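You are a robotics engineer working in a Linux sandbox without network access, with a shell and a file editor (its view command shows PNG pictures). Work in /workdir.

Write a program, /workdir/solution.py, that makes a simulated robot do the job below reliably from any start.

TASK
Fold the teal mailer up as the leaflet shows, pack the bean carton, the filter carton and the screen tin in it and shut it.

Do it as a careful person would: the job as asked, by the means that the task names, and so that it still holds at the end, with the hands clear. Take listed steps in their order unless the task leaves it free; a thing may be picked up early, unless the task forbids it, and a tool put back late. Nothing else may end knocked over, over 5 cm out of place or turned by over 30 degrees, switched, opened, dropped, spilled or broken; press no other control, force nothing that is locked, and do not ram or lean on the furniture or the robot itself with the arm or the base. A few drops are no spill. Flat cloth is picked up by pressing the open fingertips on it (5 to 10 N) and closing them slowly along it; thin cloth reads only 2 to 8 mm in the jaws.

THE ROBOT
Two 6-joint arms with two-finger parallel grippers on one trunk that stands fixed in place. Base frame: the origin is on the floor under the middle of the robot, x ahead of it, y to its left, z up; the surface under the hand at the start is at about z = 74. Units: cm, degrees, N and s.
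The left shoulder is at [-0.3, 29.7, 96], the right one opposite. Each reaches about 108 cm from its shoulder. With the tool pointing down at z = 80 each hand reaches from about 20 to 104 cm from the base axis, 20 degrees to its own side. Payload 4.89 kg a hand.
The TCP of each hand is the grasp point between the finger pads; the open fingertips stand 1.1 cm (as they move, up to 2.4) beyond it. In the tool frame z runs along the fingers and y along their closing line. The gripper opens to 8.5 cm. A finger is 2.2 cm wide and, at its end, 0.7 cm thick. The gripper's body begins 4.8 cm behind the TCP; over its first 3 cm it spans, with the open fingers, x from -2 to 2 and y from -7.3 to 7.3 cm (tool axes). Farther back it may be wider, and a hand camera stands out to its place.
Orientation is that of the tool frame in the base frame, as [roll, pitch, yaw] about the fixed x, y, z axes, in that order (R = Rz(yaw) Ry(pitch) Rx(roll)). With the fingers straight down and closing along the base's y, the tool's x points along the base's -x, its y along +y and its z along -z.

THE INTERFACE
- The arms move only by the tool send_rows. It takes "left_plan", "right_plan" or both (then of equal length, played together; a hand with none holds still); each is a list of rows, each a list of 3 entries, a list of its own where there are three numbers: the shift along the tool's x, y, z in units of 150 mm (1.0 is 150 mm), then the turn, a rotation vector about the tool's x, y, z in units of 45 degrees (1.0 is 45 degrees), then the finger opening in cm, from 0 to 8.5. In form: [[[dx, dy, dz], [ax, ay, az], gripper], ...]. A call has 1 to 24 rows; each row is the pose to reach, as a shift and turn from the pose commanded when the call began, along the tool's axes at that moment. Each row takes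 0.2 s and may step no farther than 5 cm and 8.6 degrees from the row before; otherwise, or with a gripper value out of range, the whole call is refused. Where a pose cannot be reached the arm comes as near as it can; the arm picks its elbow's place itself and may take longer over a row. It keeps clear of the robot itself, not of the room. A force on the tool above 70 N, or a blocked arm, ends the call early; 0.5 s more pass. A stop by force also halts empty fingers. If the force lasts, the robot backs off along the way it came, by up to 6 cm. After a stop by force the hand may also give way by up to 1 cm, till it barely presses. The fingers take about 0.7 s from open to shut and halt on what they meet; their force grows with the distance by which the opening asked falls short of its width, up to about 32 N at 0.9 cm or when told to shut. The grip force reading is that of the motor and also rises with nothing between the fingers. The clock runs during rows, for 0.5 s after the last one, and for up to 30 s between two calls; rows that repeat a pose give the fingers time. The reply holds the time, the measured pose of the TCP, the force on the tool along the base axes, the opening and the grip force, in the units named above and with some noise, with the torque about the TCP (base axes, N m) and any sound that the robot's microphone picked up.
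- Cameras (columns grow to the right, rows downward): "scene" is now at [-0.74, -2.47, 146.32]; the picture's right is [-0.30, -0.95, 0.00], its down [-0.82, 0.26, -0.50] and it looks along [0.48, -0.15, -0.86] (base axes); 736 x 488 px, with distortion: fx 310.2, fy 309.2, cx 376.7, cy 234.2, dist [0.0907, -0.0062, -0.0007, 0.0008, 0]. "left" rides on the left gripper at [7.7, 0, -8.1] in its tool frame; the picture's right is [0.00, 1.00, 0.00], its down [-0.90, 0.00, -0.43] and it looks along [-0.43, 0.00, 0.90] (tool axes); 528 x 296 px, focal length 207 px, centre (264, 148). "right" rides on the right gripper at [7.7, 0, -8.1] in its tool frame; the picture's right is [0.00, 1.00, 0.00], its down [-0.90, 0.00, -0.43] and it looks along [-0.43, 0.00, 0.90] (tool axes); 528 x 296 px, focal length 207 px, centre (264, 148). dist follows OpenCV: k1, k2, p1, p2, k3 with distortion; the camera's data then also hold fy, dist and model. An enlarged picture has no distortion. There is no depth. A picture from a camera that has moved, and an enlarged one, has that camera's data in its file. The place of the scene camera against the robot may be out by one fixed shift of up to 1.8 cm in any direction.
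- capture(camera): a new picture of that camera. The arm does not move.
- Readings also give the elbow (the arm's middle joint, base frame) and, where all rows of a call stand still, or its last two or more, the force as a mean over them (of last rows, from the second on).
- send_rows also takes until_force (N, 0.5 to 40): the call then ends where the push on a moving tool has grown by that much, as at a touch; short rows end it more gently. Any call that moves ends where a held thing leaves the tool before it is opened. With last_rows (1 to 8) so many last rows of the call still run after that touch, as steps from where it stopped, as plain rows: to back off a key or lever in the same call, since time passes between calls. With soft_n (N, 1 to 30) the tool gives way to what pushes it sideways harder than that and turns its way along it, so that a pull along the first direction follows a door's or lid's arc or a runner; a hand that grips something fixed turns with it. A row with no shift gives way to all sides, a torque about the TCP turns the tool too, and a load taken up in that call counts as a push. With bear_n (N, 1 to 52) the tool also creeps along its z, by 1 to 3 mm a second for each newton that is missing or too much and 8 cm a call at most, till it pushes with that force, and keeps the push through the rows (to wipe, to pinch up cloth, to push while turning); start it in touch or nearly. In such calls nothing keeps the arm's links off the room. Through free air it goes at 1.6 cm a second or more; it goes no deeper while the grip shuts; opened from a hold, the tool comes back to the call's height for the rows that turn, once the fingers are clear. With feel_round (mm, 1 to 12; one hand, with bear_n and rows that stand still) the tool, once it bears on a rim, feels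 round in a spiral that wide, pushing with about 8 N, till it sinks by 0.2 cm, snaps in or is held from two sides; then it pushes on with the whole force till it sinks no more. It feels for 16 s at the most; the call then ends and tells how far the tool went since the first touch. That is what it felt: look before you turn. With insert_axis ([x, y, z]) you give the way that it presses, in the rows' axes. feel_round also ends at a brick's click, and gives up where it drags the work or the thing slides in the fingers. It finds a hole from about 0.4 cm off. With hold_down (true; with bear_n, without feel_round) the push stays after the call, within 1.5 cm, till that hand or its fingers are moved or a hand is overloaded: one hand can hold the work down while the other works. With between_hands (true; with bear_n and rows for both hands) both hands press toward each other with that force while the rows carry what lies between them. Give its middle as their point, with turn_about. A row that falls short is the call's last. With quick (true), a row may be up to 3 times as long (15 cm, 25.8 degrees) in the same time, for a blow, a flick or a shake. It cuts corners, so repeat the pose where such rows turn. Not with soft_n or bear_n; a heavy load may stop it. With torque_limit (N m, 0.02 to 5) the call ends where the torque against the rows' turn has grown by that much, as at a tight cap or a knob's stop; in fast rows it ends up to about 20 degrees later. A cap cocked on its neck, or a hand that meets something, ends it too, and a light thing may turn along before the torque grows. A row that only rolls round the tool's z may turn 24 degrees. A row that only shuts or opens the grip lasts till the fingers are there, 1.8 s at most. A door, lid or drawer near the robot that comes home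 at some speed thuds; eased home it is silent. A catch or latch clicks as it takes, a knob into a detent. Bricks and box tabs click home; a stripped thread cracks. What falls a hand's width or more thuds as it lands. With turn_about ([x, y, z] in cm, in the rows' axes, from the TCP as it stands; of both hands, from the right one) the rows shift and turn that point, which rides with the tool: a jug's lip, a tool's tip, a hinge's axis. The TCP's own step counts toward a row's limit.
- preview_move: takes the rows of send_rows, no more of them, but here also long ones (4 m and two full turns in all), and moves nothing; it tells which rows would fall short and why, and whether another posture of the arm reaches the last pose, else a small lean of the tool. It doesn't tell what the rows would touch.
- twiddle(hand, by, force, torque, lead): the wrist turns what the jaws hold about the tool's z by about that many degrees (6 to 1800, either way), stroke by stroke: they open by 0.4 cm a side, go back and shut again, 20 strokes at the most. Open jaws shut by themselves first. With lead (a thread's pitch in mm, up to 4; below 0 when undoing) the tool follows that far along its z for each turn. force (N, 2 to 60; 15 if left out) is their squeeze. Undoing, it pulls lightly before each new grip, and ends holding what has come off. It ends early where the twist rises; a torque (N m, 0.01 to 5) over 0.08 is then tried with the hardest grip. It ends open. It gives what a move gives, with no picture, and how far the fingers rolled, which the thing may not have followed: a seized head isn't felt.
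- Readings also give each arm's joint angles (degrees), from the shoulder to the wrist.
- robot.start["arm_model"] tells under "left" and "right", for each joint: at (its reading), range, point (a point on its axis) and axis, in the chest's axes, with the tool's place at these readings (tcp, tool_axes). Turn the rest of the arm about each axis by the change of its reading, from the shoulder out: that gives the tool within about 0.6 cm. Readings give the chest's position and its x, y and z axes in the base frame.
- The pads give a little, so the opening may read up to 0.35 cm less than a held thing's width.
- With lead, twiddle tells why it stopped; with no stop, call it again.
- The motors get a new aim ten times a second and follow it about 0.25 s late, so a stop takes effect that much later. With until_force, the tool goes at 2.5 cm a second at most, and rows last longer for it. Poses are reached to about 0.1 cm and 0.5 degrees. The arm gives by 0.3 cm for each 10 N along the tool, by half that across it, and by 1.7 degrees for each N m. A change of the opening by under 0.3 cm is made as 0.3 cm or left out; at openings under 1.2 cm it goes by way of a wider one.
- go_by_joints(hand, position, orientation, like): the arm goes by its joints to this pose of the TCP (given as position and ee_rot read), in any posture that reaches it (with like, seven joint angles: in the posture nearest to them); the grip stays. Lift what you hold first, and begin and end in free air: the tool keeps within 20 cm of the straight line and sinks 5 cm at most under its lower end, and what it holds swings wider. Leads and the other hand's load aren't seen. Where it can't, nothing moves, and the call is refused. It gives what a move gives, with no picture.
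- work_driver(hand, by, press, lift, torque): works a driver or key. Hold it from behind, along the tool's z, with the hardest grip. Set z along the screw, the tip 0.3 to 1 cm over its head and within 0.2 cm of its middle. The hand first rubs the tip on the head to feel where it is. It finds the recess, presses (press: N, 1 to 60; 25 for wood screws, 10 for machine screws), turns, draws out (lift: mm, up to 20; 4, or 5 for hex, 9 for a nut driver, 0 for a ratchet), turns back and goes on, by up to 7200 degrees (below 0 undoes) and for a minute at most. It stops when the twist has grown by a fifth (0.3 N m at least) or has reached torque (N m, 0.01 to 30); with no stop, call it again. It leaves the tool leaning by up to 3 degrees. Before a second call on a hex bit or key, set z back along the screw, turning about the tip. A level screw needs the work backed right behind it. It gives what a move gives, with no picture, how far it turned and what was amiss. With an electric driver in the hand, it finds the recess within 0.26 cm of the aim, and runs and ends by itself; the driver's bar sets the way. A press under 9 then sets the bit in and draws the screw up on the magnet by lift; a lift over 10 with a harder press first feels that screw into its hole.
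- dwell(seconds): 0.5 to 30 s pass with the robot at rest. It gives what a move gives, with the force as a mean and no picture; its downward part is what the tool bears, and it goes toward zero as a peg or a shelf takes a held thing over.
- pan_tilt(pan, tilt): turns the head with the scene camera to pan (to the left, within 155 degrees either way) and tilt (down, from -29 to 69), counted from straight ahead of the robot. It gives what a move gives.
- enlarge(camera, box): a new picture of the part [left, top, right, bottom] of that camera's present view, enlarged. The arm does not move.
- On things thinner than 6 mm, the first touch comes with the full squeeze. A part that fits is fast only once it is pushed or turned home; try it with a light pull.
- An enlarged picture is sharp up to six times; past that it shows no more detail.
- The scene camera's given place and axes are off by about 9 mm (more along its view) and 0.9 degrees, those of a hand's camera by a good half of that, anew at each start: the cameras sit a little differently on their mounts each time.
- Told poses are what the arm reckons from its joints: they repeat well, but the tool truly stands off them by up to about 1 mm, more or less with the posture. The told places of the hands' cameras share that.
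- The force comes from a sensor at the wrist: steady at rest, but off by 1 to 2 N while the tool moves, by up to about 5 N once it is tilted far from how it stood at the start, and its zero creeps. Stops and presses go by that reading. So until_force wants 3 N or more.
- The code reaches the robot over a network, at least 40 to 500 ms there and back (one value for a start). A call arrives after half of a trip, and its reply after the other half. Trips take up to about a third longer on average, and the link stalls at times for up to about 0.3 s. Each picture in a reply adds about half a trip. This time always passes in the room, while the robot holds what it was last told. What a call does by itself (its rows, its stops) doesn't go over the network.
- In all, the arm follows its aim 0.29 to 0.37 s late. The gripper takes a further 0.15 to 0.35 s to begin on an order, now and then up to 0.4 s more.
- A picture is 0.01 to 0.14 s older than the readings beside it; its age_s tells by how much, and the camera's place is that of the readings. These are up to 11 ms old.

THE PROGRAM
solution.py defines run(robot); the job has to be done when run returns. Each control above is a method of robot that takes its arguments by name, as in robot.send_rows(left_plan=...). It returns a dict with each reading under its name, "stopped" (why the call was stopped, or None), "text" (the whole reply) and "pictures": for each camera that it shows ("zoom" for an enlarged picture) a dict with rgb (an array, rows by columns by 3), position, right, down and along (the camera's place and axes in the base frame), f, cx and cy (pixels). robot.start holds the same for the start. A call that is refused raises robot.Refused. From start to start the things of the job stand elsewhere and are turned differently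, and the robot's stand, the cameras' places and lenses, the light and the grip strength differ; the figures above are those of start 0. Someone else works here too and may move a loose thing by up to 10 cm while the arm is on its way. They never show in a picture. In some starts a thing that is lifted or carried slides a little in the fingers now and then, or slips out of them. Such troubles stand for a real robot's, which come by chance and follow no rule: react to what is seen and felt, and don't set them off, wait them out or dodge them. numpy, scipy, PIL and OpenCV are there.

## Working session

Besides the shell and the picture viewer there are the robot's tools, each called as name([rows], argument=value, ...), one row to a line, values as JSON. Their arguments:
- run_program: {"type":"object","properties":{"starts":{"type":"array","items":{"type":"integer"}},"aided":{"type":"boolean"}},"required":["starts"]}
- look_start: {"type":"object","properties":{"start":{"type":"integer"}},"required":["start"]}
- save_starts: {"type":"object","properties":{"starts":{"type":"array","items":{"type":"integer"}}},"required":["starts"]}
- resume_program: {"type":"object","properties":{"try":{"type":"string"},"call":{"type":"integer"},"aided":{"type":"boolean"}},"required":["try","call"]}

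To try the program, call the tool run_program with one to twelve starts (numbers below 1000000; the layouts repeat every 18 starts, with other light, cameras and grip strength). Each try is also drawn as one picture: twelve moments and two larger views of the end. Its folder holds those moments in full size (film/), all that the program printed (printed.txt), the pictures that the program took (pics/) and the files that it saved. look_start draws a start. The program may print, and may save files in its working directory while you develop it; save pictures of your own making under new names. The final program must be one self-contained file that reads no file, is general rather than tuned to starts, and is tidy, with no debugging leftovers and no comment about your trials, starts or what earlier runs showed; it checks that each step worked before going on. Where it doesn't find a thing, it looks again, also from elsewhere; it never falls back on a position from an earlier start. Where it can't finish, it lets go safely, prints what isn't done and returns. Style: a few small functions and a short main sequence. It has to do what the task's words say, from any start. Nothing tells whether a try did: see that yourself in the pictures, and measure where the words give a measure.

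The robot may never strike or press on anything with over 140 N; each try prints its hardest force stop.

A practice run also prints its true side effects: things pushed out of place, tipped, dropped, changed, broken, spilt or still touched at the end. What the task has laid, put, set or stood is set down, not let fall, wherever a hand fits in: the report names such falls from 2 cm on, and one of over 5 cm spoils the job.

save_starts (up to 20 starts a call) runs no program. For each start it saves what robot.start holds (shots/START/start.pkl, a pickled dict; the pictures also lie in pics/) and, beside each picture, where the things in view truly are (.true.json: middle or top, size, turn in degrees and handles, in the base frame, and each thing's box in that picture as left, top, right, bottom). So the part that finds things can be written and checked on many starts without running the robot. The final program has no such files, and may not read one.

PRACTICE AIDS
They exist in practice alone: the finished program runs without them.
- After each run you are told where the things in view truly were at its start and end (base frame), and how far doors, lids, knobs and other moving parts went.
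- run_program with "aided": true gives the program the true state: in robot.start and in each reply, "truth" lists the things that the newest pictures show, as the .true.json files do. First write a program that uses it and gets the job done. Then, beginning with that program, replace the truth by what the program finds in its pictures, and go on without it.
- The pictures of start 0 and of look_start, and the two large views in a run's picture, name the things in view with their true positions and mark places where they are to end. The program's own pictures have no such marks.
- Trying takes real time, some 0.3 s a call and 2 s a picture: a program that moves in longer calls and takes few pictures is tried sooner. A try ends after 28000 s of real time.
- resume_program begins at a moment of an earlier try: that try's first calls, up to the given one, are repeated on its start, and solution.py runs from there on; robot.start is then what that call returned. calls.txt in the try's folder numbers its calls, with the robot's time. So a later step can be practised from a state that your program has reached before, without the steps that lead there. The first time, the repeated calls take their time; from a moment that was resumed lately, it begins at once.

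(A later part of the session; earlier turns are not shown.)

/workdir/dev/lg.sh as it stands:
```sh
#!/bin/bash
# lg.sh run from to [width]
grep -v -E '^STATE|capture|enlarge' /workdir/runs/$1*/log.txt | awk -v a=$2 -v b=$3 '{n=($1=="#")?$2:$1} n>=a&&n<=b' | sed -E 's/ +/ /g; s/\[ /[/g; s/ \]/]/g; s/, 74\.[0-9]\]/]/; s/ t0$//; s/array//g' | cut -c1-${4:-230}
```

```bash
cd /workdir; dev/lg.sh 040_start3 75 200 200; echo; dev/lg.sh 040_start14 50 100 200
```

```text
75 t176 come_over:441 l [2.07 19.08 28.1] F[-0.3 0.2 -0.2] g6.08 r [-0.01 -0.02 14.36] F[-0.7 -0.1 0.3] g8.52 | bw=76 fw=87 lfe=-13 l=-29 rfe=-13 @[53.6, 15.4] 22
# 78 mailer [53.6 15.48 74.01 22.22] seen 170 each [(([0.03, -0.05, 0.02]), 68), (([0.08, 0.02, 0.03]), 50), (([-0.08, 0.05, 0.01]), 53)] | bw=76 fw=87 lfe=-13 l=-29 rfe=-13 @[53.6, 15.4] 22
79 t180 slide:504 r [0.06 0. 1.28] F[-0.1 -0.3 0.6] g8.52 | bw=76 fw=87 lfe=-13 l=-29 rfe=-13 @[53.6, 15.4] 22
80 t182 bear_down:479 r [0.08 -0. 0.21] F[-0.4 0.5 1.9] g8.52 TOUCH | bw=76 fw=87 lfe=-13 l=-29 rfe=-13 @[53.6, 15.4] 22
81 t183 bear_down:483 r [0.08 0.01 0.18] F[-2.3 -0.3 8.7] g8.56 | bw=76 fw=87 lfe=-13 l=-29 rfe=-13 @[53.6, 15.4] 22
82 t184 bear_down:483 r [0.09 0.01 0.18] F[-3.5 -0.8 11.5] g8.56 | bw=76 fw=87 lfe=-13 l=-29 rfe=-13 @[53.6, 15.4] 22
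83 t186 slide:507 r [0.09 0.02 0.12] F[-0.7 0.2 9.6] g8.6 | bw=76 fw=87 lfe=-13 l=-29 rfe=-13 @[53.6, 15.4] 22
84 t188 slide:508 r [0.06 0.02 11.64] F[-0.5 -0. 0.2] g8.52 | bw=76 fw=87 lfe=-13 l=-29 rfe=-13 @[53.6, 15.4] 22
# 84 == fold_ears left | bw=76 fw=87 lfe=-13 l=-29 rfe=-13 @[53.6, 15.4] 22
85 t191 come_over:441 l [2. 18.98 28.05] F[-0.4 0.5 0.] g6.08 r [-5.93 -10.64 17.43] F[-0.3 -0.9 1.1] g6.0 | bw=76 fw=87 l=-29 rfe=-13 @[53.6, 15.4] 22
# 88 mailer [53.63 15.44 74.01 22.15] seen 148 each [(([-0.01, -0.01, 0.02]), 59), (([0.02, 0.03, -0.03]), 68), (([-0.26, 0.16, 0.04]), 26)] | bw=76 fw=87 l=-29 rfe=-13 @[53.6, 15.4] 22
89 t195 take_hold:448 r [-5.93 -4.75 4.81] F[-0.6 -0.9 2.1] g6.0 | bw=76 fw=87 lfe=-13 l=-29 rfe=-13 @[53.6, 15.4] 22
90 t197 take_hold:449 r [-5.94 -4.51 4.32] F[-0.4 -1.1 2.1] g0.29 | bw=75 fw=90 lfe=-13 l=-29 rfe=-13 @[53.7, 15.4] 22
91 t198 take_hold:449 r [-5.94 -4.51 4.32] F[-0.2 -1.3 2.1] g0.29 | bw=75 fw=90 lfe=-13 l=-29 rfe=-13 @[53.7, 15.4] 22
92 t204 fold_ears:618 l [3.88 15.32 3.98] F[7.2 4.7 4.1] g4.51 | bw=106 fw=91 lbe=21 lfe=-13 llw=-16 low=-4 lwt=3 rfe=-13 @[53.4, 15.3] 23 t1
93 t206 fold_ears:618 l [3.53 10.25 4.47] F[11.4 30.7 11.4] g4.37 | bw=119 fw=93 lbe=27 lfe=-13 liw=3 llw=-87 low=-14 lwt=7 l=-52 rfe=-13 row=4 @[54.6, 12.1] 18 t4
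94 t214 fold_ears:620 dwell | bw=119 fw=93 lbe=27 lfe=-13 liw=3 llw=-87 low=-14 lwt=8 l=-52 rfe=-13 row=4 @[54.6, 12.0] 18 t4
95 t217 fold_ears:622 l [3.08 17.7 11.82] F[-0. -0.3 0.] g4.49 | bw=79 fw=90 lbe=13 lfe=-13 llw=-49 low=-2 rbe=-2 rfe=-13 row=2 @[54.7, 13.3] 22 t3
96 t222 fold_ears:618 l [-2.83 9.57 3.92] F[0.1 0.4 0.] g4.49 | bw=78 fw=90 lbe=13 lfe=-8 llw=-49 low=-2 rbe=-2 rfe=-13 row=2 @[54.6, 13.2] 22 t3
97 t230 fold_ears:620 dwell | bw=78 fw=90 lbe=13 lfe=-8 llw=-49 low=-2 rbe=-2 rfe=-13 row=2 @[54.6, 13.2] 22 t3
98 t232 fold_ears:622 l [-3.01 17.87 11.95] F[0.1 0.4 0.1] g4.49 | bw=78 fw=90 lbe=13 lfe=-8 low=-2 rbe=-2 rfe=-13 row=2 @[54.6, 13.2] 22 t3
99 t235 fold_ears:623 l [0.1 19. 13.96] F[-0.2 0.3 0.2] g6.08 | bw=78 fw=90 lbe=13 lfe=-8 low=-2 rbe=-2 rfe=-13 row=2 @[54.6, 13.2] 22 t3
101 t238 let_go:402 r [-5.88 -4.55 4.45] F[-1.1 -0.8 1.3] g4.0 | bw=76 fw=87 lbe=13 lfe=-8 rfe=-13 @[54.7, 13.2] 22
102 t239 let_go:403 r [-5.91 -8.38 12.61] F[-0.7 -0.6 1.] g4.0 | bw=76 fw=87 lbe=13 lfe=-8 llw=-49 rfe=-13 @[54.7, 13.2] 22
# 102 == fold_ears right | bw=76 fw=87 lbe=13 lfe=-8 llw=-49 rfe=-13 @[54.7, 13.2] 22
103 t241 come_over:441 l [-5.84 10.65 17.46] F[0.5 -0.3 0.1] g6.08 r [2.05 -19. 27.99] F[-1. 0.1 -0.1] g6.0 | bw=76 fw=87 lbe=13 lfe=-8 llw=-49 l=-30 @[54.7, 13.2] 22
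# 106 mailer [54.69 13.21 74.15 22.03] seen 152 each [(([-0. , 0.03, 0.05]), 64), (([0.07, -0.48, 0.03]), 35), (([0.05, 0.04, -0.05]), 54)] | bw=76 fw=87 lbe=13 lfe=-8 llw=-49 l=-30 @[54.7, 13.2] 22
107 t245 take_hold:448 l [-5.93 4.71 4.74] F[0.6 -0.8 0.4] g6.08 | bw=76 fw=87 lbe=13 lfe=-8 llw=-49 l=-30 rfe=-13 @[54.7, 13.2] 22
108 t248 take_hold:449 l [-5.91 4.5 4.26] F[1.1 -0.8 0.6] g0.29 | bw=75 fw=90 lbe=13 lfe=-8 llw=-49 l=-30 rfe=-13 @[54.7, 13.2] 22
109 t249 take_hold:449 l [-5.91 4.5 4.26] F[1. -1. 0.6] g0.29 | bw=75 fw=90 lbe=13 lfe=-8 llw=-49 l=-30 rfe=-13 @[54.7, 13.2] 22
110 t254 fold_ears:618 r [3.25 -14.9 4.21] F[9.7 -9.3 3.9] g4.56 | bw=104 fw=91 lbe=12 lfe=-8 rbe=23 rfe=-13 rlw=-12 row=-4 rwt=4 @[54.2, 12.9] 21 t1
111 t256 fold_ears:618 r [3.57 -10.78 4.75] F[12.1 -30.1 14.1] g4.37 | bw=106 fw=93 lbe=11 lfe=-8 rbe=33 rfe=-13 rlw=-13 row=-9 rwt=7 @[52.9, 15.9] 25 t2
112 t264 fold_ears:620 dwell | bw=106 fw=93 lbe=8 lfe=-8 rbe=35 rfe=-13 rlw=-10 row=-10 rwt=7 @[52.9, 15.9] 25 t2
113 t267 fold_ears:622 r [3.03 -17.78 11.86] F[-0.4 -0.4 0.3] g4.49 | bw=75 fw=89 lbe=10 lfe=-8 low=2 rbe=17 rfe=-13 row=-2 @[53.8, 15.2] 22 t3
114 t272 fold_ears:618 r [-2.94 -9.76 3.99] F[-0.1 -0.6 0.2] g4.49 | bw=75 fw=89 lbe=10 lfe=-8 low=2 rbe=17 rfe=-2 row=-2 @[53.8, 15.2] 22 t3
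115 t280 fold_ears:620 dwell | bw=75 fw=89 lbe=10 lfe=-8 low=2 rbe=17 rfe=-2 row=-2 @[53.8, 15.2] 22 t3
116 t282 fold_ears:622 r [-3.01 -17.97 12.06] F[-0.1 0.2 0.2] g4.49 | bw=75 fw=89 lbe=10 lfe=-8 low=2 rbe=17 rfe=-2 row=-2 @[53.8, 15.2] 22 t3
117 t285 fold_ears:623 r [0.08 -19.09 13.97] F[-0.7 -0.2 -0.3] g6.0 | bw=75 fw=89 lbe=10 lfe=-8 low=2 rbe=17 rfe=-2 @[53.8, 15.2] 22 t3
119 t288 let_go:402 l [-5.9 4.55 4.37] F[0.7 -0.6 0.1] g4.0 | bw=74 fw=87 lbe=10 lfe=-8 rbe=17 rfe=-2 @[53.9, 15.2] 22
120 t289 let_go:403 l [-5.92 8.37 12.5] F[0.6 -0.4 0.] g4.0 | bw=74 fw=87 lbe=10 lfe=-8 rbe=17 rfe=-2 @[53.9, 15.2] 22
# 120 == fold_right_side () | bw=74 fw=87 lbe=10 lfe=-8 rbe=17 rfe=-2 @[53.9, 15.2] 22
121 t291 come_over:441 l [-5.93 10.58 17.41] F[0.6 -0.4 -0.1] g6.0 r [1.97 -19.01 28.04] F[-0.1 -0.2 0.1] g6.0 | bw=74 fw=87 lbe=10 lfe=-8 llw=-49 l=-32 @[53.9, 15.2] 22
# 124 mailer [53.87 15.22 74.2 22.15] seen 154 each [(([-0.01, 0.04, 0.02]), 72), (([-0.44, -0.52, 1.52]), 30), (([0.02, 0. , 0.]), 62)] | bw=74 fw=87 lbe=10 lfe=-8 llw=-49 l=-32 @[53.9, 15.2] 22
125 t295 take_hold:448 l [-5.89 4.67 4.74] F[0.9 -0.5 0.1] g6.0 | bw=74 fw=87 lbe=10 lfe=-8 llw=-49 l=-32 rfe=-2 @[53.9, 15.2] 22
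126 t297 take_hold:449 l [-5.87 4.49 4.3] F[1.3 -0.3 -0.1] g0.29 | bw=74 fw=90 lbe=10 lfe=-8 llw=-49 l=-32 rfe=-2 @[53.8, 15.2] 22
127 t298 take_hold:449 l [-5.87 4.49 4.3] F[1.2 -0.2 0.2] g0.29 | bw=74 fw=90 lbe=10 lfe=-8 llw=-49 l=-32 rfe=-2 @[53.8, 15.2] 22
128 t303 raise_strip:662 l [-5.87 5.24 5.12] F[0.9 -1. 2.6] g0.29 r [-3.13 -25.12 2.35] F[-0.5 -0.9 1.6] g0.0 | bw=61 fw=90 lbe=11 lfe=-8 low=7 rfe=-2 @[53.8, 15.4, 75.7] 22 t8
129 t305 raise_strip:663 l [-5.86 4.48 4.28] F[0.3 1.4 0.6] g0.29 r [-3.16 -24.32 2.34] F[0.3 -2.4 0.3] g0.0 | bw=61 fw=90 lbe=11 lfe=-8 rbe=17 rfe=-2 riw=14 row=2 rwt=17 @[53.9, 15.2] 22
130 t307 raise_strip:664 r [-3.13 -11.11 12.51] F[-0.4 -0.8 1.5] g0.0 | bw=62 fw=90 lbe=11 lfe=-8 rbe=17 rfe=-2 rwt=14 @[53.9, 15.2] 22
131 t309 raise_strip:666 r [-3.18 -8. 7.56] F[-0.7 -0.2 0.9] g5.8 | bw=62 fw=90 lbe=11 lfe=-8 rbe=17 rfe=-2 rwt=14 @[53.9, 15.2] 22
132 t311 let_go:402 l [-5.85 4.52 4.41] F[0.8 -0.4 -0.3] g4.0 | bw=62 fw=87 lbe=11 lfe=-8 rbe=17 rfe=-2 rwt=14 @[53.9, 15.2] 22
133 t313 let_go:403 l [-5.89 8.38 12.56] F[0.8 -0.5 -0.2] g4.0 | bw=62 fw=87 lbe=11 lfe=-8 rbe=17 rfe=-2 rwt=14 @[53.9, 15.2] 22
134 t318 fold_right_side:705 l [17.79 11.71 8.34] F[1.9 -1. 0.1] g3.19 | bw=62 fw=87 lbe=11 llw=-51 l=-32 rbe=17 rfe=-2 rwt=14 @[53.6, 14.6] 19
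135 t321 fold_right_side:706 l [10.28 11.39 13.69] F[1.9 -1.3 0.1] g3.19 | bw=62 fw=87 lbe=11 llw=-50 l=-32 rbe=17 rfe=-2 rwt=14 @[53.6, 14.6] 19
136 t322 lock_strip:673 r [-3.2 -8.06 6.43] F[-0.1 0.3 1.1] g5.8 | bw=62 fw=87 lbe=11 llw=-50 l=-32 rbe=17 rfe=-2 rwt=14 @[53.6, 14.6] 19
137 t324 lock_strip:673 r [-3.17 -8.07 5.61] F[-0.1 0.3 0.7] g5.21 | bw=62 fw=87 lbe=11 llw=-50 l=-32 rbe=17 rfe=-2 rwt=14 @[53.6, 14.6] 19
138 t326 lock_strip:673 r [-3.17 -8.34 4.84] F[-0.3 0.5 0.5] g4.39 | bw=62 fw=87 lbe=11 llw=-50 l=-32 rbe=17 rfe=-2 rwt=14 @[53.6, 14.6] 19
139 t328 lock_strip:673 r [-3.22 -8.5 4.06] F[-0.5 -0.4 0.] g3.6 | bw=62 fw=87 lbe=11 llw=-50 l=-32 rbe=17 rfe=-2 rwt=14 @[53.6, 14.6] 19
140 t330 lock_strip:673 r [-3.22 -8.74 3.6] F[-0.6 -0.4 0.1] g2.81 | bw=62 fw=87 lbe=11 llw=-50 l=-32 rbe=17 rfe=-2 rwt=14 @[53.6, 14.6] 19
141 t331 lock_strip:673 r [-3.16 -9.11 3.25] F[-0.2 0.3 -0.3] g1.92 | bw=62 fw=87 lbe=11 llw=-50 l=-32 rbe=17 rfe=-2 rwt=14 @[53.6, 14.6] 19
142 t333 lock_strip:674 r [-3.18 -9.48 2.76] F[-0.4 -0. 0.4] g1.2 | bw=62 fw=87 lbe=11 llw=-50 l=-32 rbe=17 rfe=-2 rwt=14 @[53.6, 14.6] 19
143 t335 lock_strip:675 r [-3.18 -9.48 2.79] F[-0.4 0.1 0.4] g0.0 | bw=62 fw=87 lbe=11 llw=-50 l=-32 rbe=17 rfe=-2 rwt=14 @[53.6, 14.6] 19
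144 t336 lock_strip:675 r [-3.18 -9.47 2.8] F[-0.8 -0. 0.6] g0.0 | bw=62 fw=87 lbe=11 llw=-50 l=-32 rbe=17 rfe=-2 rwt=14 @[53.6, 14.6] 19
# 144 MISSED the right inner wall is not down | bw=62 fw=87 lbe=11 llw=-50 l=-32 rbe=17 rfe=-2 rwt=14 @[53.6, 14.6] 19
145 t338 let_go:402 l [10.4 11.49 13.93] F[2. -1.4 0.1] g5.21 | bw=62 fw=87 lbe=11 llw=-50 l=-32 rbe=17 rfe=-2 rwt=14 @[53.6, 14.6] 19
146 t339 let_go:403 l [13.92 14.65 21.67] F[1.9 -1.3 0.2] g5.21 | bw=62 fw=87 llw=-50 l=-32 rbe=17 rfe=-2 rwt=14 @[53.6, 14.6] 19
147 t341 let_go:402 r [-3.19 -9.46 2.79] F[-0.7 -0.2 0.5] g1.99 | bw=62 fw=87 llw=-50 l=-32 rbe=17 rfe=-2 rwt=14 @[53.6, 14.6] 19
148 t342 let_go:403 r [-3.12 -9.5 11.88] F[-0.9 0. 0.] g1.99 | bw=62 fw=87 llw=-50 l=-32 rbe=17 rfe=-2 rwt=14 @[53.6, 14.6] 19
149 t346 stand_clear:398 l [2.04 19.08 27.94] F[0.2 0.2 0.4] g6.0 r [2.02 -19.01 27.98] F[-0.6 0.4 0.7] g6.0 | lbe=11 lfe=-8 llw=-50 l=-32 rbe=17 rfe=-2 rwt=14 @[53.6, 14.6] 19
# 149 == fold_right_side () | lbe=11 lfe=-8 llw=-50 l=-32 rbe=17 rfe=-2 rwt=14 @[53.6, 14.6] 19
150 t348 come_over:441 l [-5.85 10.73 17.44] F[1. -0.5 0.5] g6.0 r [2.02 -18.99 27.98] F[-0.7 0.5 0.7] g6.0 | bw=62 fw=87 lbe=11 lfe=-8 llw=-50 l=-32 rbe=17 @[53.6, 14.6] 19
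# 153 mailer [53.53 14.69 74.2 18.98] seen 122 each [(([0.07, -0.11, 0.28]), 50), (([0.79, -3.28, 1.32]), 34), (([0.03, 0.08, -0.05]), 55)] | bw=62 fw=87 lbe=11 lfe=-8 llw=-50 l=-32 rbe=17 @[53.6, 14.
154 t352 take_hold:448 l [-5.96 4.65 4.8] F[0.8 -0.6 0.2] g6.0 | bw=62 fw=87 lbe=11 lfe=-8 llw=-50 l=-32 rfe=-2 @[53.6, 14.6] 19
155 t354 take_hold:449 l [-5.95 4.45 4.31] F[1. -0.7 0.3] g0.29 | bw=62 fw=90 lbe=11 lfe=-8 llw=-50 l=-32 rfe=-2 @[53.5, 14.6] 19
156 t356 take_hold:449 l [-5.94 4.46 4.31] F[1.2 -0.8 0.3] g0.29 | bw=62 fw=90 lbe=11 lfe=-8 llw=-50 l=-32 rfe=-2 @[53.5, 14.6] 19
157 t360 raise_strip:662 l [-5.87 5.12 5.18] F[0.9 -2.3 3.3] g0.29 r [-3.17 -25.11 2.39] F[-0.2 -1.1 1.5] g0.0 | bw=61 fw=90 lbe=12 lfe=-9 low=7 rfe=-2 rwt=14 @[53.5, 14.7, 75.8] 19 t9
158 t362 raise_strip:663 l [-5.89 4.42 4.35] F[0.4 0.4 0.1] g0.29 r [-3.16 -24.35 2.36] F[-0.4 -2.2 1.1] g0.0 | bw=61 fw=90 lbe=12 lfe=-9 rbe=17 rfe=-2 riw=5 row=2 rwt=26 @[53.5, 14.6] 19
159 t365 raise_strip:664 r [-3.18 -11.04 12.54] F[0.2 -1.1 1.2] g0.0 | bw=61 fw=90 lbe=12 lfe=-9 rbe=17 rfe=-2 rwt=16 @[53.5, 14.6] 19
160 t367 raise_strip:666 r [-3.1 -7.97 7.52] F[-0.4 -0.5 1.4] g5.8 | bw=61 fw=90 lbe=12 lfe=-9 rbe=17 rfe=-2 rwt=16 @[53.5, 14.6] 19
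161 t369 let_go:402 l [-5.92 4.44 4.49] F[0.6 -0.4 -0.2] g4.0 | bw=61 fw=87 lbe=12 lfe=-9 rbe=17 rfe=-2 rwt=16 @[53.5, 14.6] 19
162 t370 let_go:403 l [-5.98 8.32 12.58] F[0.5 -0.8 -0.4] g4.0 | bw=61 fw=87 lbe=12 lfe=-9 rbe=17 rfe=-2 rwt=16 @[53.5, 14.6] 19
163 t376 fold_right_side:705 l [17.84 11.73 8.41] F[1.9 -0.9 0.5] g3.19 | bw=61 fw=87 lbe=12 llw=-51 l=-33 rbe=17 rfe=-2 rwt=16 @[53.2, 14.1] 16 t1
164 t378 fold_right_side:706 l [10.24 11.32 13.77] F[2.2 -1. -0.2] g3.19 | bw=61 fw=87 lbe=12 llw=-50 l=-33 rbe=17 rfe=-2 rwt=16 @[53.2, 14.1] 16
165 t380 lock_strip:673 r [-3.17 -8.04 6.53] F[0.1 -0. 0.5] g5.8 | bw=61 fw=87 lbe=12 llw=-50 l=-33 rbe=17 rfe=-2 rwt=16 @[53.2, 14.1] 16
166 t381 lock_strip:673 r [-3.14 -8.1 5.56] F[-0.1 -0.2 1.] g5.21 | bw=61 fw=87 lbe=12 llw=-50 l=-33 rbe=17 rfe=-2 rwt=16 @[53.2, 14.1] 16
167 t383 lock_strip:673 r [-3.15 -8.22 4.89] F[-0. -0.1 0.6] g4.39 | bw=61 fw=87 lbe=12 llw=-50 l=-33 rbe=17 rfe=-2 rwt=16 @[53.2, 14.1] 16
168 t385 lock_strip:673 r [-3.14 -8.46 4.08] F[-0.7 -0.7 0.2] g3.6 | bw=61 fw=87 lbe=12 llw=-50 l=-33 rbe=17 rfe=-2 rwt=16 @[53.2, 14.1] 16
169 t387 lock_strip:673 r [-3.18 -8.77 3.62] F[0.3 0.1 0.] g2.81 | bw=61 fw=87 lbe=12 llw=-50 l=-33 rbe=17 rfe=-2 rwt=16 @[53.2, 14.1] 16
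170 t389 lock_strip:673 r [-3.17 -9.1 3.27] F[-0.2 -0.3 0.4] g1.88 | bw=61 fw=87 lbe=12 llw=-50 l=-33 rbe=17 rfe=-2 rwt=16 @[53.2, 14.1] 16
171 t390 lock_strip:674 r [-3.19 -9.42 2.84] F[-0.3 -0.1 0.] g1.2 | bw=61 fw=87 lbe=12 llw=-50 l=-33 rbe=17 rfe=-2 rwt=16 @[53.2, 14.1] 16
172 t392 lock_strip:675 r [-3.18 -9.42 2.87] F[-0.1 -0.1 0.] g0.0 | bw=61 fw=87 lbe=12 llw=-50 l=-33 rbe=17 rfe=-2 rwt=16 @[53.2, 14.1] 16
173 t393 lock_strip:675 r [-3.19 -9.42 2.87] F[-0.3 -0.1 -0.1] g0.0 | bw=61 fw=87 lbe=12 llw=-50 l=-33 rbe=17 rfe=-2 rwt=16 @[53.2, 14.1] 16
# 173 MISSED the right inner wall is not down | bw=61 fw=87 lbe=12 llw=-50 l=-33 rbe=17 rfe=-2 rwt=16 @[53.2, 14.1] 16
174 t395 let_go:402 l [10.35 11.42 14.] F[2. -1.1 0.1] g5.21 | bw=61 fw=87 lbe=12 llw=-50 l=-33 rbe=17 rfe=-2 rwt=16 @[53.2, 14.1] 16
175 t397 let_go:403 l [13.84 14.55 21.63] F[1.8 -1.3 0.1] g5.21 | bw=61 fw=87 llw=-50 l=-33 rbe=17 rfe=-2 rwt=16 @[53.2, 14.1] 16
176 t398 let_go:402 r [-3.18 -9.41 2.85] F[0.1 0.1 0.1] g1.99 | bw=61 fw=87 llw=-50 l=-33 rbe=17 rfe=-2 rwt=16 @[53.2, 14.1] 16
177 t400 let_go:403 r [-3.15 -9.5 11.85] F[-0.1 0. 0.1] g1.99 | bw=61 fw=87 llw=-50 l=-33 rbe=17 rfe=-2 rwt=16 @[53.2, 14.1] 16
178 t403 stand_clear:398 l [1.97 19.01 27.91] F[0.1 0.4 0.3] g6.0 r [1.98 -18.99 27.95] F[0. 0.3 -0.5] g6.0 | lbe=12 lfe=-9 llw=-50 l=-33 rbe=17 rfe=-2 rwt=16 @[53.2, 14.1] 16
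# 178 == fold_right_side () | lbe=12 lfe=-9 llw=-50 l=-33 rbe=17 rfe=-2 rwt=16 @[53.2, 14.1] 16
179 t405 come_over:441 l [-5.91 10.61 17.48] F[0.7 -0.8 0.2] g6.0 r [2.02 -18.98 27.97] F[-0.3 -0.4 -0.1] g6.0 | bw=61 fw=87 lbe=12 lfe=-9 llw=-50 l=-33 rbe=17 @[53.2, 14.1] 16
# 182 mailer [53.15 14.23 74.2 16.37] seen 122 each [(([0.1 , -0.22, 0.19]), 48), (([0.73, -3.76, 1.61]), 32), (([0.04, 0.1 , -0.05]), 57)] | bw=61 fw=87 lbe=12 lfe=-9 llw=-50 l=-33 rbe=17 @[53.2, 14.
183 t409 take_hold:448 l [-5.98 4.63 4.75] F[0.8 -0.4 0.1] g6.0 | bw=61 fw=87 lbe=12 lfe=-9 llw=-50 l=-33 rfe=-2 @[53.2, 14.1] 16
184 t411 take_hold:449 l [-5.96 4.41 4.27] F[1.2 -0.3 0.2] g0.29 | bw=61 fw=90 lbe=12 lfe=-9 llw=-50 l=-33 rfe=-2 @[53.0, 14.1] 16
185 t412 take_hold:449 l [-5.96 4.41 4.28] F[1.1 -0.8 0.1] g0.29 | bw=61 fw=90 lbe=12 lfe=-9 llw=-50 l=-33 rfe=-2 @[53.0, 14.1] 16
186 t417 raise_strip:662 l [-5.9 5.16 5.16] F[0.7 -2.2 2.9] g0.29 r [-3.17 -25.08 2.43] F[-0.6 -1. 1.9] g0.0 | bw=62 fw=90 lbe=12 lfe=-9 low=7 rfe=-2 rwt=16 @[53.1, 14.3, 75.8] 16 t8
187 t419 raise_strip:663 l [-5.93 4.41 4.32] F[1. 0.6 0.2] g0.29 r [-3.12 -24.38 2.45] F[-0.3 -2.3 2.] g0.0 | bw=62 fw=90 lbe=12 lfe=-9 rbe=17 rfe=-2 riw=5 row=2 rwt=27 @[53.1, 14.1] 17
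188 t421 raise_strip:664 r [-3.1 -11.08 12.6] F[-1. -1. 1.2] g0.0 | bw=62 fw=90 lbe=12 lfe=-9 rbe=17 rfe=-2 rwt=16 @[53.1, 14.0] 16
189 t424 raise_strip:666 r [-3.12 -8.04 7.6] F[-0.2 -0.5 1.2] g5.8 | bw=62 fw=90 lbe=12 lfe=-9 rbe=17 rfe=-2 rwt=16 @[53.1, 14.0] 16
190 t425 let_go:402 l [-5.92 4.44 4.45] F[0.8 -0.6 0.] g4.0 | bw=62 fw=87 lbe=12 lfe=-9 rbe=17 rfe=-2 rwt=16 @[53.1, 14.0] 16
191 t427 let_go:403 l [-5.99 8.29 12.55] F[0.5 -0.5 -0.1] g4.0 | bw=62 fw=87 lbe=12 lfe=-9 rbe=17 rfe=-2 rwt=16 @[53.1, 14.0] 16
192 t432 fold_right_side:705 l [17.79 11.65 8.34] F[1.7 -0.9 -0.1] g3.19 | bw=62 fw=87 lbe=12 llw=-51 l=-33 rbe=17 rfe=-2 rwt=16 @[52.7, 13.5] 13 t1
193 t435 fold_right_side:706 l [10.21 11.25 13.71] F[2.1 -1.1 0.] g3.19 | bw=62 fw=87 lbe=12 llw=-50 l=-33 rbe=17 rfe=-2 rwt=16 @[52.7, 13.5] 13
194 t436 lock_strip:673 r [-3.15 -8.05 6.54] F[0.1 -0.1 1.] g5.8 | bw=62 fw=87 lbe=12 llw=-50 l=-33 rbe=17 rfe=-2 rwt=16 @[52.7, 13.5] 13
195 t438 lock_strip:673 r [-3.13 -8.13 5.62] F[-0.3 -0.3 0.8] g5.21 | bw=62 fw=87 lbe=12 llw=-50 l=-33 rbe=17 rfe=-2 rwt=16 @[52.7, 13.5] 13
196 t440 lock_strip:673 r [-3.11 -8.21 4.84] F[-0.6 -0.2 0.5] g4.39 | bw=62 fw=87 lbe=12 llw=-50 l=-33 rbe=17 rfe=-2 rwt=16 @[52.7, 13.5] 13
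197 t442 lock_strip:673 r [-3.1 -8.51 4.21] F[-0.5 0. 1.1] g3.6 | bw=62 fw=87 lbe=12 llw=-50 l=-33 rbe=17 rfe=-2 rwt=16 @[52.7, 13.5] 13
198 t444 lock_strip:673 r [-3.16 -8.71 3.63] F[0.1 -0.1 0.9] g2.81 | bw=62 fw=87 lbe=12 llw=-50 l=-33 rbe=17 rfe=-2 rwt=16 @[52.7, 13.5] 13
199 t445 lock_strip:673 r [-3.17 -9.06 3.28] F[-0.5 0.3 0.4] g1.88 | bw=62 fw=87 lbe=12 llw=-50 l=-33 rbe=17 rfe=-2 rwt=16 @[52.7, 13.5] 13
200 t447 lock_strip:674 r [-3.13 -9.46 2.84] F[-0.4 -0.3 0.2] g1.2 | bw=62 fw=87 lbe=12 llw=-50 l=-33 rbe=17 rfe=-2 rwt=16 @[52.7, 13.5] 13

50 t112 unpin_floor:494 r [-1.89 -1.49 2.6] F[-0.5 -0.1 -0.2] g6.88 | bw=76 fw=86 lfe=-11 l=-29 rfe=-11 @[45.2, 11.8] 6 t0 !! ['stopped in row 1 (right hand): the held thing left the tool; the command
51 t113 unpin_floor:494 r [-2.08 -1.48 3.88] F[-0.2 0.2 0.] g6.88 | bw=76 fw=86 lfe=-11 l=-29 rfe=-11 @[45.2, 11.8] 6
52 t115 unpin_floor:496 r [0.97 -5.49 15.88] F[-0.6 0.4 0.1] g6.88 | bw=76 fw=86 l=-29 rfe=-11 @[45.2, 11.8] 6
# 52 == slide_into_reach () | bw=76 fw=86 l=-29 rfe=-11 @[45.2, 11.8] 6
# 52 == fold_ears left | bw=76 fw=86 l=-29 rfe=-11 @[45.2, 11.8] 6
53 t118 come_over:441 l [2.13 19.03 27.97] F[-0.2 0.8 -0.6] g6.08 r [-5.88 -10.56 17.53] F[0.4 0.2 -1.2] g6.0 | bw=76 fw=86 l=-29 rfe=-11 @[45.2, 11.8] 6
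# 56 mailer [45.29 11.83 73.99 6.65] seen 162 each [(([0.01, -0.05, 0.02]), 61), (([0.02, 0.07, -0.06]), 64), (([-0.06, 0.1 , -0.09]), 38)] | bw=76 fw=86 l=-29 rfe=-11 @[45.2, 11.8] 6
57 t121 take_hold:448 r [-5.99 -4.69 4.67] F[0.4 -0.3 -0.6] g6.0 | bw=76 fw=86 lfe=-11 l=-29 rfe=-11 @[45.2, 11.8] 6
58 t123 take_hold:449 r [-5.97 -4.49 4.21] F[0.6 -0.3 -1.] g0.29 | bw=75 fw=90 lfe=-11 l=-29 rfe=-11 @[45.2, 11.8] 6
59 t124 take_hold:449 r [-5.97 -4.48 4.21] F[0.4 -0.4 -0.9] g0.29 | bw=74 fw=90 lfe=-11 l=-29 rfe=-11 @[45.2, 11.8] 6
60 t130 fold_ears:618 l [3.15 14.73 4.16] F[8.3 9.1 2.8] g4.56 | bw=108 fw=92 lbe=24 lfe=-11 llw=-24 low=-6 lwt=4 rfe=-11 row=2 @[44.7, 11.8] 8 t2
61 t131 fold_ears:618 l [3.5 10.23 4.53] F[10.3 24.9 10.] g4.32 | bw=113 fw=93 lbe=29 lfe=-11 llw=-87 low=-12 lwt=8 l=-52 rfe=-11 row=2 @[45.1, 8.2] 3 t3
62 t139 fold_ears:620 dwell | bw=113 fw=93 lbe=30 lfe=-11 llw=-86 low=-12 lwt=8 l=-52 rfe=-11 row=3 @[45.2, 8.1] 4 t3
63 t141 fold_ears:622 l [3.04 17.74 11.87] F[0. 0. -0.6] g4.48 | bw=77 fw=90 lbe=14 lfe=-11 llw=-49 low=-2 rfe=-11 row=2 @[45.5, 9.0] 7 t3
64 t147 fold_ears:618 l [-2.95 9.61 4.01] F[0. 0.1 -0.2] g4.48 | bw=76 fw=90 lbe=14 lfe=-11 llw=-49 low=-2 rfe=-11 row=2 @[45.5, 9.0] 7 t3
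65 t155 fold_ears:620 dwell | bw=76 fw=90 lbe=14 lfe=-11 llw=-49 low=-2 rfe=-11 row=2 @[45.5, 9.0] 7 t3
66 t157 fold_ears:622 l [-3.09 17.87 12.05] F[0.2 -0. -0.5] g4.48 | bw=76 fw=90 lbe=14 lfe=-11 low=-2 rfe=-11 row=2 @[45.5, 9.0] 7 t3
67 t160 fold_ears:623 l [-0.03 19.03 14.09] F[-0.3 0.2 -0.1] g6.08 | bw=76 fw=90 lbe=14 lfe=-11 low=-2 rfe=-11 row=2 @[45.5, 9.0] 7 t3
69 t162 let_go:402 r [-5.93 -4.56 4.42] F[0.3 -0.3 -0.9] g4.0 | bw=75 fw=86 lbe=14 lfe=-11 rfe=-11 @[45.6, 8.9] 6
70 t163 let_go:403 r [-5.91 -8.38 12.56] F[0.2 0.2 -1.3] g4.0 | bw=75 fw=86 lbe=14 lfe=-11 rfe=-11 @[45.6, 8.9] 6
# 70 == fold_ears right | bw=75 fw=86 lbe=14 lfe=-11 rfe=-11 @[45.6, 8.9] 6
71 t165 come_over:441 l [-5.9 10.64 17.51] F[1. -0.2 -0.8] g6.08 r [2.06 -19.02 27.97] F[0. 0.4 -0.6] g6.0 | bw=75 fw=86 lbe=14 lfe=-11 llw=-49 l=-30 @[45.6, 8.9] 6
# 74 mailer [45.61 8.85 74.12 6.55] seen 163 each [(([0.04, 0.01, 0.11]), 59), (([-0.14, -0.22, 0.09]), 44), (([0.05, 0.03, -0.05]), 62)] | bw=75 fw=86 lbe=14 lfe=-11 llw=-49 l=-30 @[45.6, 8.9] 6
75 t168 take_hold:448 l [-6. 4.74 4.81] F[0.4 -0. -0.5] g6.08 | bw=75 fw=86 lbe=14 lfe=-11 llw=-49 l=-30 rfe=-11 @[45.6, 8.9] 6
76 t170 take_hold:449 l [-6.01 4.5 4.32] F[0.7 -0.4 -0.6] g0.29 | bw=74 fw=90 lbe=14 lfe=-11 llw=-49 l=-30 rfe=-11 @[45.5, 9.0] 6
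77 t171 take_hold:449 l [-6.01 4.5 4.32] F[1. -0.2 -0.8] g0.29 | bw=74 fw=90 lbe=14 lfe=-11 llw=-49 l=-30 rfe=-11 @[45.5, 9.0] 6
78 t176 fold_ears:618 r [3.15 -14.91 4.13] F[8.3 -13.4 4.1] g4.56 | bw=100 fw=92 lbe=14 lfe=-11 rbe=29 rfe=-11 rlw=-8 row=-4 rwt=3 @[44.9, 8.9] 5 t1
79 t178 fold_ears:618 r [3.44 -10.42 4.57] F[11.2 -27. 15.2] g4.35 | bw=106 fw=93 lfe=-11 low=-2 l=-37 rbe=35 rfe=-11 rlw=-26 row=-9 rwt=7 @[44.5, 12.6] 10 t2
80 t186 fold_ears:620 dwell | bw=105 fw=93 lfe=-11 l=-37 rbe=36 rfe=-11 rlw=-24 row=-10 rwt=8 @[44.5, 12.6] 10 t2
81 t188 fold_ears:622 r [2.97 -17.8 11.81] F[0. 0.4 -0.2] g4.48 | bw=74 fw=88 lbe=10 lfe=-11 low=2 rbe=18 rfe=-11 rlw=-13 row=-2 @[45.1, 11.8] 6 t3
82 t193 fold_ears:618 r [-2.96 -9.65 3.89] F[0.2 -0. 0.] g4.48 | bw=74 fw=88 lbe=10 lfe=-11 low=2 rbe=18 rfe=-11 rlw=-13 row=-2 @[45.1, 11.8] 6 t3
83 t200 fold_ears:620 dwell | bw=74 fw=88 lbe=10 lfe=-11 low=2 rbe=18 rfe=-11 rlw=-13 row=-2 @[45.1, 11.8] 6 t3
84 t202 fold_ears:622 r [-3.06 -17.96 11.93] F[0. 0.2 -0.3] g4.48 | bw=74 fw=88 lbe=10 lfe=-11 low=2 rbe=18 rfe=-11 row=-2 @[45.1, 11.8] 6 t3
85 t206 fold_ears:623 r [-0.01 -19.02 13.91] F[0. 0. -0.3] g6.0 | bw=74 fw=88 lbe=10 lfe=-11 low=2 rbe=18 rfe=-11 row=-2 @[45.1, 11.8] 6 t3
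87 t207 let_go:402 l [-6.01 4.55 4.48] F[0.5 0. -1.2] g4.0 | bw=73 fw=86 lbe=10 lfe=-11 rbe=18 rfe=-11 rlw=-13 @[45.2, 11.8] 6
88 t209 let_go:403 l [-5.94 8.34 12.63] F[0.3 -0.2 -1.1] g4.0 | bw=73 fw=86 lbe=10 lfe=-11 rbe=18 rfe=-11 rlw=-13 @[45.2, 11.8] 6
# 88 == fold_right_side () | bw=73 fw=86 lbe=10 lfe=-11 rbe=18 rfe=-11 rlw=-13 @[45.2, 11.8] 6
89 t210 come_over:441 l [-5.95 10.67 17.42] F[0.8 -0.1 -1.3] g6.0 r [1.96 -18.98 27.91] F[-0.2 0.1 -0.1] g6.0 | bw=73 fw=86 lbe=10 lfe=-11 llw=-49 l=-31 rfe=-11 rlw=-13 @[45.2, 11.8] 6
# 92 mailer [45.15 11.75 74.18 6.53] seen 146 each [(([0.03, 0.03, 0.08]), 57), (([-0.78, -0.29, 1.85]), 37), (([0.02, 0.03, 0.08]), 60)] | bw=73 fw=86 lbe=10 lfe=-11 llw=-49 l=-31 rfe=-11 rlw=-13 @[4
93 t213 take_hold:448 l [-5.95 4.68 4.83] F[1.1 -0.1 -0.7] g6.0 | bw=73 fw=86 lbe=10 lfe=-11 llw=-49 l=-31 rfe=-11 @[45.2, 11.8] 6
94 t215 take_hold:449 l [-5.94 4.45 4.37] F[0.8 -0.2 -0.8] g0.29 | bw=72 fw=90 lbe=10 lfe=-11 llw=-49 l=-31 rfe=-11 @[45.1, 11.9] 7
95 t216 take_hold:449 l [-5.94 4.46 4.37] F[0.9 -0. -1.] g0.29 | bw=72 fw=90 lbe=11 lfe=-11 llw=-49 l=-31 rfe=-11 @[45.1, 11.9] 7
96 t220 raise_strip:662 l [-5.94 5.19 5.2] F[0.9 -0.2 2.] g0.29 r [-3.12 -25.22 2.43] F[0.6 -0.4 -0.8] g0.0 | bw=63 fw=90 lbe=12 lfe=-11 low=7 rfe=-11 @[45.1, 12.0, 75.7] 6 t8
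97 t222 raise_strip:663 l [-5.89 4.52 4.38] F[0.5 2.5 -0.4] g0.29 r [-3.03 -24.56 2.49] F[0.4 -3.2 -0.2] g0.0 | bw=63 fw=90 lbe=12 lfe=-11 rbe=18 rfe=-11 riw=8 row=10 rwt=9 @[45.1, 12.0] 7
98 t224 raise_strip:664 r [-3.15 -11.13 12.48] F[-0.2 -0.5 -0.4] g0.0 | bw=58 fw=90 lbe=12 lfe=-11 rbe=18 rfe=-12 riw=-2 rwt=16 @[45.1, 11.9] 7
99 t226 raise_strip:666 r [-3.14 -8.15 7.43] F[0.3 -0.3 0.2] g5.76 | bw=58 fw=90 lbe=12 lfe=-11 rbe=18 rfe=-12 riw=-2 rwt=16 @[45.1, 11.9] 7
100 t228 let_go:402 l [-5.87 4.55 4.51] F[0.5 -0.1 -0.6] g4.0 | bw=58 fw=86 lbe=12 lfe=-11 rbe=18 rfe=-12 riw=-2 rwt=16 @[45.1, 11.9] 7
```

```bash
cd /workdir; grep -n "def ear" -A32 dev/ops.py | head -80; grep -n "def under" -A40 dev/ops.py | head -70; grep -n "^def " dev/ops.py
```

```text
25:def ear_push(s, k, e):
26-    n = vec(k * cosd(e), s * sind(e), 0); d = vec(-k * sind(e), s * cosd(e), 0)
27-    tilt = np.interp(e, [20, 90], [33, 0]) if k > 0 else 0
28-    r = np.interp(e, [10, 60], [4.6, 3.6]) if k > 0 else 3.6
29-    return against(vec(5.9 * k, 9.5 * s, 4.0) + r * d + 0.15 * n, n, lean(s * Y, tilt), 4.5, -s)
30-
31-def park(h): return key((-4, 27 * SIDE[h], 27), DOWN, 8.5)
32-def press_down(g, h, k, preload=0.75):
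33-    g.go(h, (k[0] + 12 * Z, *k[1:]), (k[0] + 1.2 * Z, *k[1:])); g.shift(h, -2.5 * Z, until_force=4); g.log('touch', h)
34-    g.go(h, *[g.now(h)] * 8, bear_n=30, hold_down=True); g.log('hold', h)
35-def lift_off(g, h, by=14):
36-    g.shift(h, 3.5 * Z); g.sync(h); g.shift(h, (by - 3.5) * Z)
37-def lean_on(g, h, way, force, reach_by=1.8):
38-    """Move along way till the fingers press on something with that force; returns the give that this took."""
39-    rest = g.force(h)
40-    for _ in range(4):
41-        g.shift(h, reach_by * way, until_force=4); g.shift(h, 0.25 * way); push = (rest - g.force(h)) @ way; g.log(f'edge {push:.1f}', h)
42-        if push > 3:
43-            more = np.clip((force - push) / 25, -0.2, 0.2); g.shift(h, more * way); return force / 25
44-        reach_by = 1.0
45-def get_under(g, h, f, a, force):
46-    k = f.pose(0, 0, inset=-0.8, yaw=4, on=1)
47-    g.go(h, (k[0] + 12 * Z, *k[1:]), (k[0] + 0.7 * Z, *k[1:])); g.shift(h, -1.6 * Z, until_force=3); g.log('table', h)
48-    g.shift(h, 0.06 * Z)
49-    preload = lean_on(g, h, -f.u, force)
50-    d = g.now(h)[0] - f.pose(0, 0, yaw=4, on=1, inset=preload)[0]; print('   offset', d)
51-    def at(a, inset, **kw):
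52-        p, R, gap = f.pose(a, a, inset=inset, **kw); return p + d, R, gap
53-    g.go(h, *[at(b, preload, yaw=4, on=1) for b in np.linspace(0, a, 6)[1:]]); g.log('lifted', h)
54-    roll = np.degrees(1.2 / (2 * f.half)); drop = 2 * f.half * sind(roll)
55-    g.go(h, *[at(a, preload, yaw=4, roll=r, on=1) for r in np.linspace(0, roll, 4)[1:]], at(a, preload, yaw=2, roll=roll, on=1), at(a, preload, roll=roll, on=1),
56-         *[at(a, preload * 0.8, yaw=y, roll=r, on=-1, depth=drop) for y, r in ((-2, roll), (-4, roll), (-4, roll / 2), (-4, 0))], at(a, preload * 0.6, on=-1, depth=drop)); g.log('under', h); print('      hold', g.force(HANDS[h == 'left']))
57-def fold_front(g):
17:def front_flap(): return Flap((-5.9, 0), -X, (-13.1, -5.3), -X, 5.0, 1)
18:def lid_flap(s=1): return Flap((5.9, 0), X, (22.6, 12.05 * s), (0.937, 0.35 * s, 0), 3.2, -s)
19:def floor_hold_a(): return key((2.5, 3.0, 0.3), lean(X, 35), 8.5, -1.1)
20:def floor_hold_b(): return key((-3.3, 0.0, 0.3), lean(-X, 14), 7.0, 1.1)
21:def back_push(a, r=5.7):
24:def clamp_pose(s, gap=0.0): return key((-5.9, 4.5 * s, 4.3), lean(s * Y, 25, s * Y), 0)[:2] + (gap,)
25:def ear_push(s, k, e):
31:def park(h): return key((-4, 27 * SIDE[h], 27), DOWN, 8.5)
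32:def press_down(g, h, k, preload=0.75):
35:def lift_off(g, h, by=14):
37:def lean_on(g, h, way, force, reach_by=1.8):
45:def get_under(g, h, f, a, force):
57:def fold_front(g):
65:def fold_back(g):
79:def swung(k, point, axis, deg):
82:def on_lid(k, wall, lid): return swung(swung(k, (13.2, 0, 0.15), -Y, lid), (5.9, 0, 0.15), -Y, wall)
83:def lid_push(s, wall, lid): return on_lid(lid_flap(s).pose(0, wall + lid + 25, 2.0), wall, lid)
84:def prop_lid(g, h):
88:def clamp(g, h):
90:def unclamp(g, h):
92:def fold_ears(g, h):
101:def tilted(k, s, deg):
105:def side_lift(s, a, roll=0.0, off=0.0):
109:def side_push(s, a, top, inner, gap, tilt, r=4.5):
115:def side_pinch(s, z, gap): return key((SIDE_X, 9.47 * s, z), DOWN, 1.0)[:2] + (gap,)
116:def raise_side(g, h):
124:def lock_side(g, h):
129:def setup(robot):
140:def wall_hold(s, gap=0.0): return key((-2.0, 9.47 * s, 4.6), lean(-X, 27), 1.0)[:2] + (gap,)
141:def hold_wall(g, h):
143:def let_go(g, h, gap=3.0, back=9):
145:def tuck_pinch(s, t, lid, gap, back=0.0, slant=45):
149:def wing_tool(s): return aim(-s * Y * cosd(30) - X * sind(30), -X)
150:def wing_push(s, w, lid, gap, off=0.0, r=4.8):
153:def wing_pinch(s, lid, gap, back=0.0): return on_lid(key((19.8, 4.8 * s, gap / 2), wing_tool(s), gap, dz=back), 89.5, lid)
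154:def rim_pin(s): return key((0, 9.95 * s, 7.6), lean(s * Y, 30, s * Y), 8.0, dx=-0.5)
155:def lid_escort(s, phi, gap, d=9.4, off=0.0):
161:def tuck_gap(phi, t, d=7.6):
165:def press_home(g, h):
172:def wing_grip(s, w, lid, gap, back=0.0):
175:def fold_tuck(g, h):
182:def fold_wing(g, h):
192:def bear(g, h, force):
198:def shut_lid(g, h):
```

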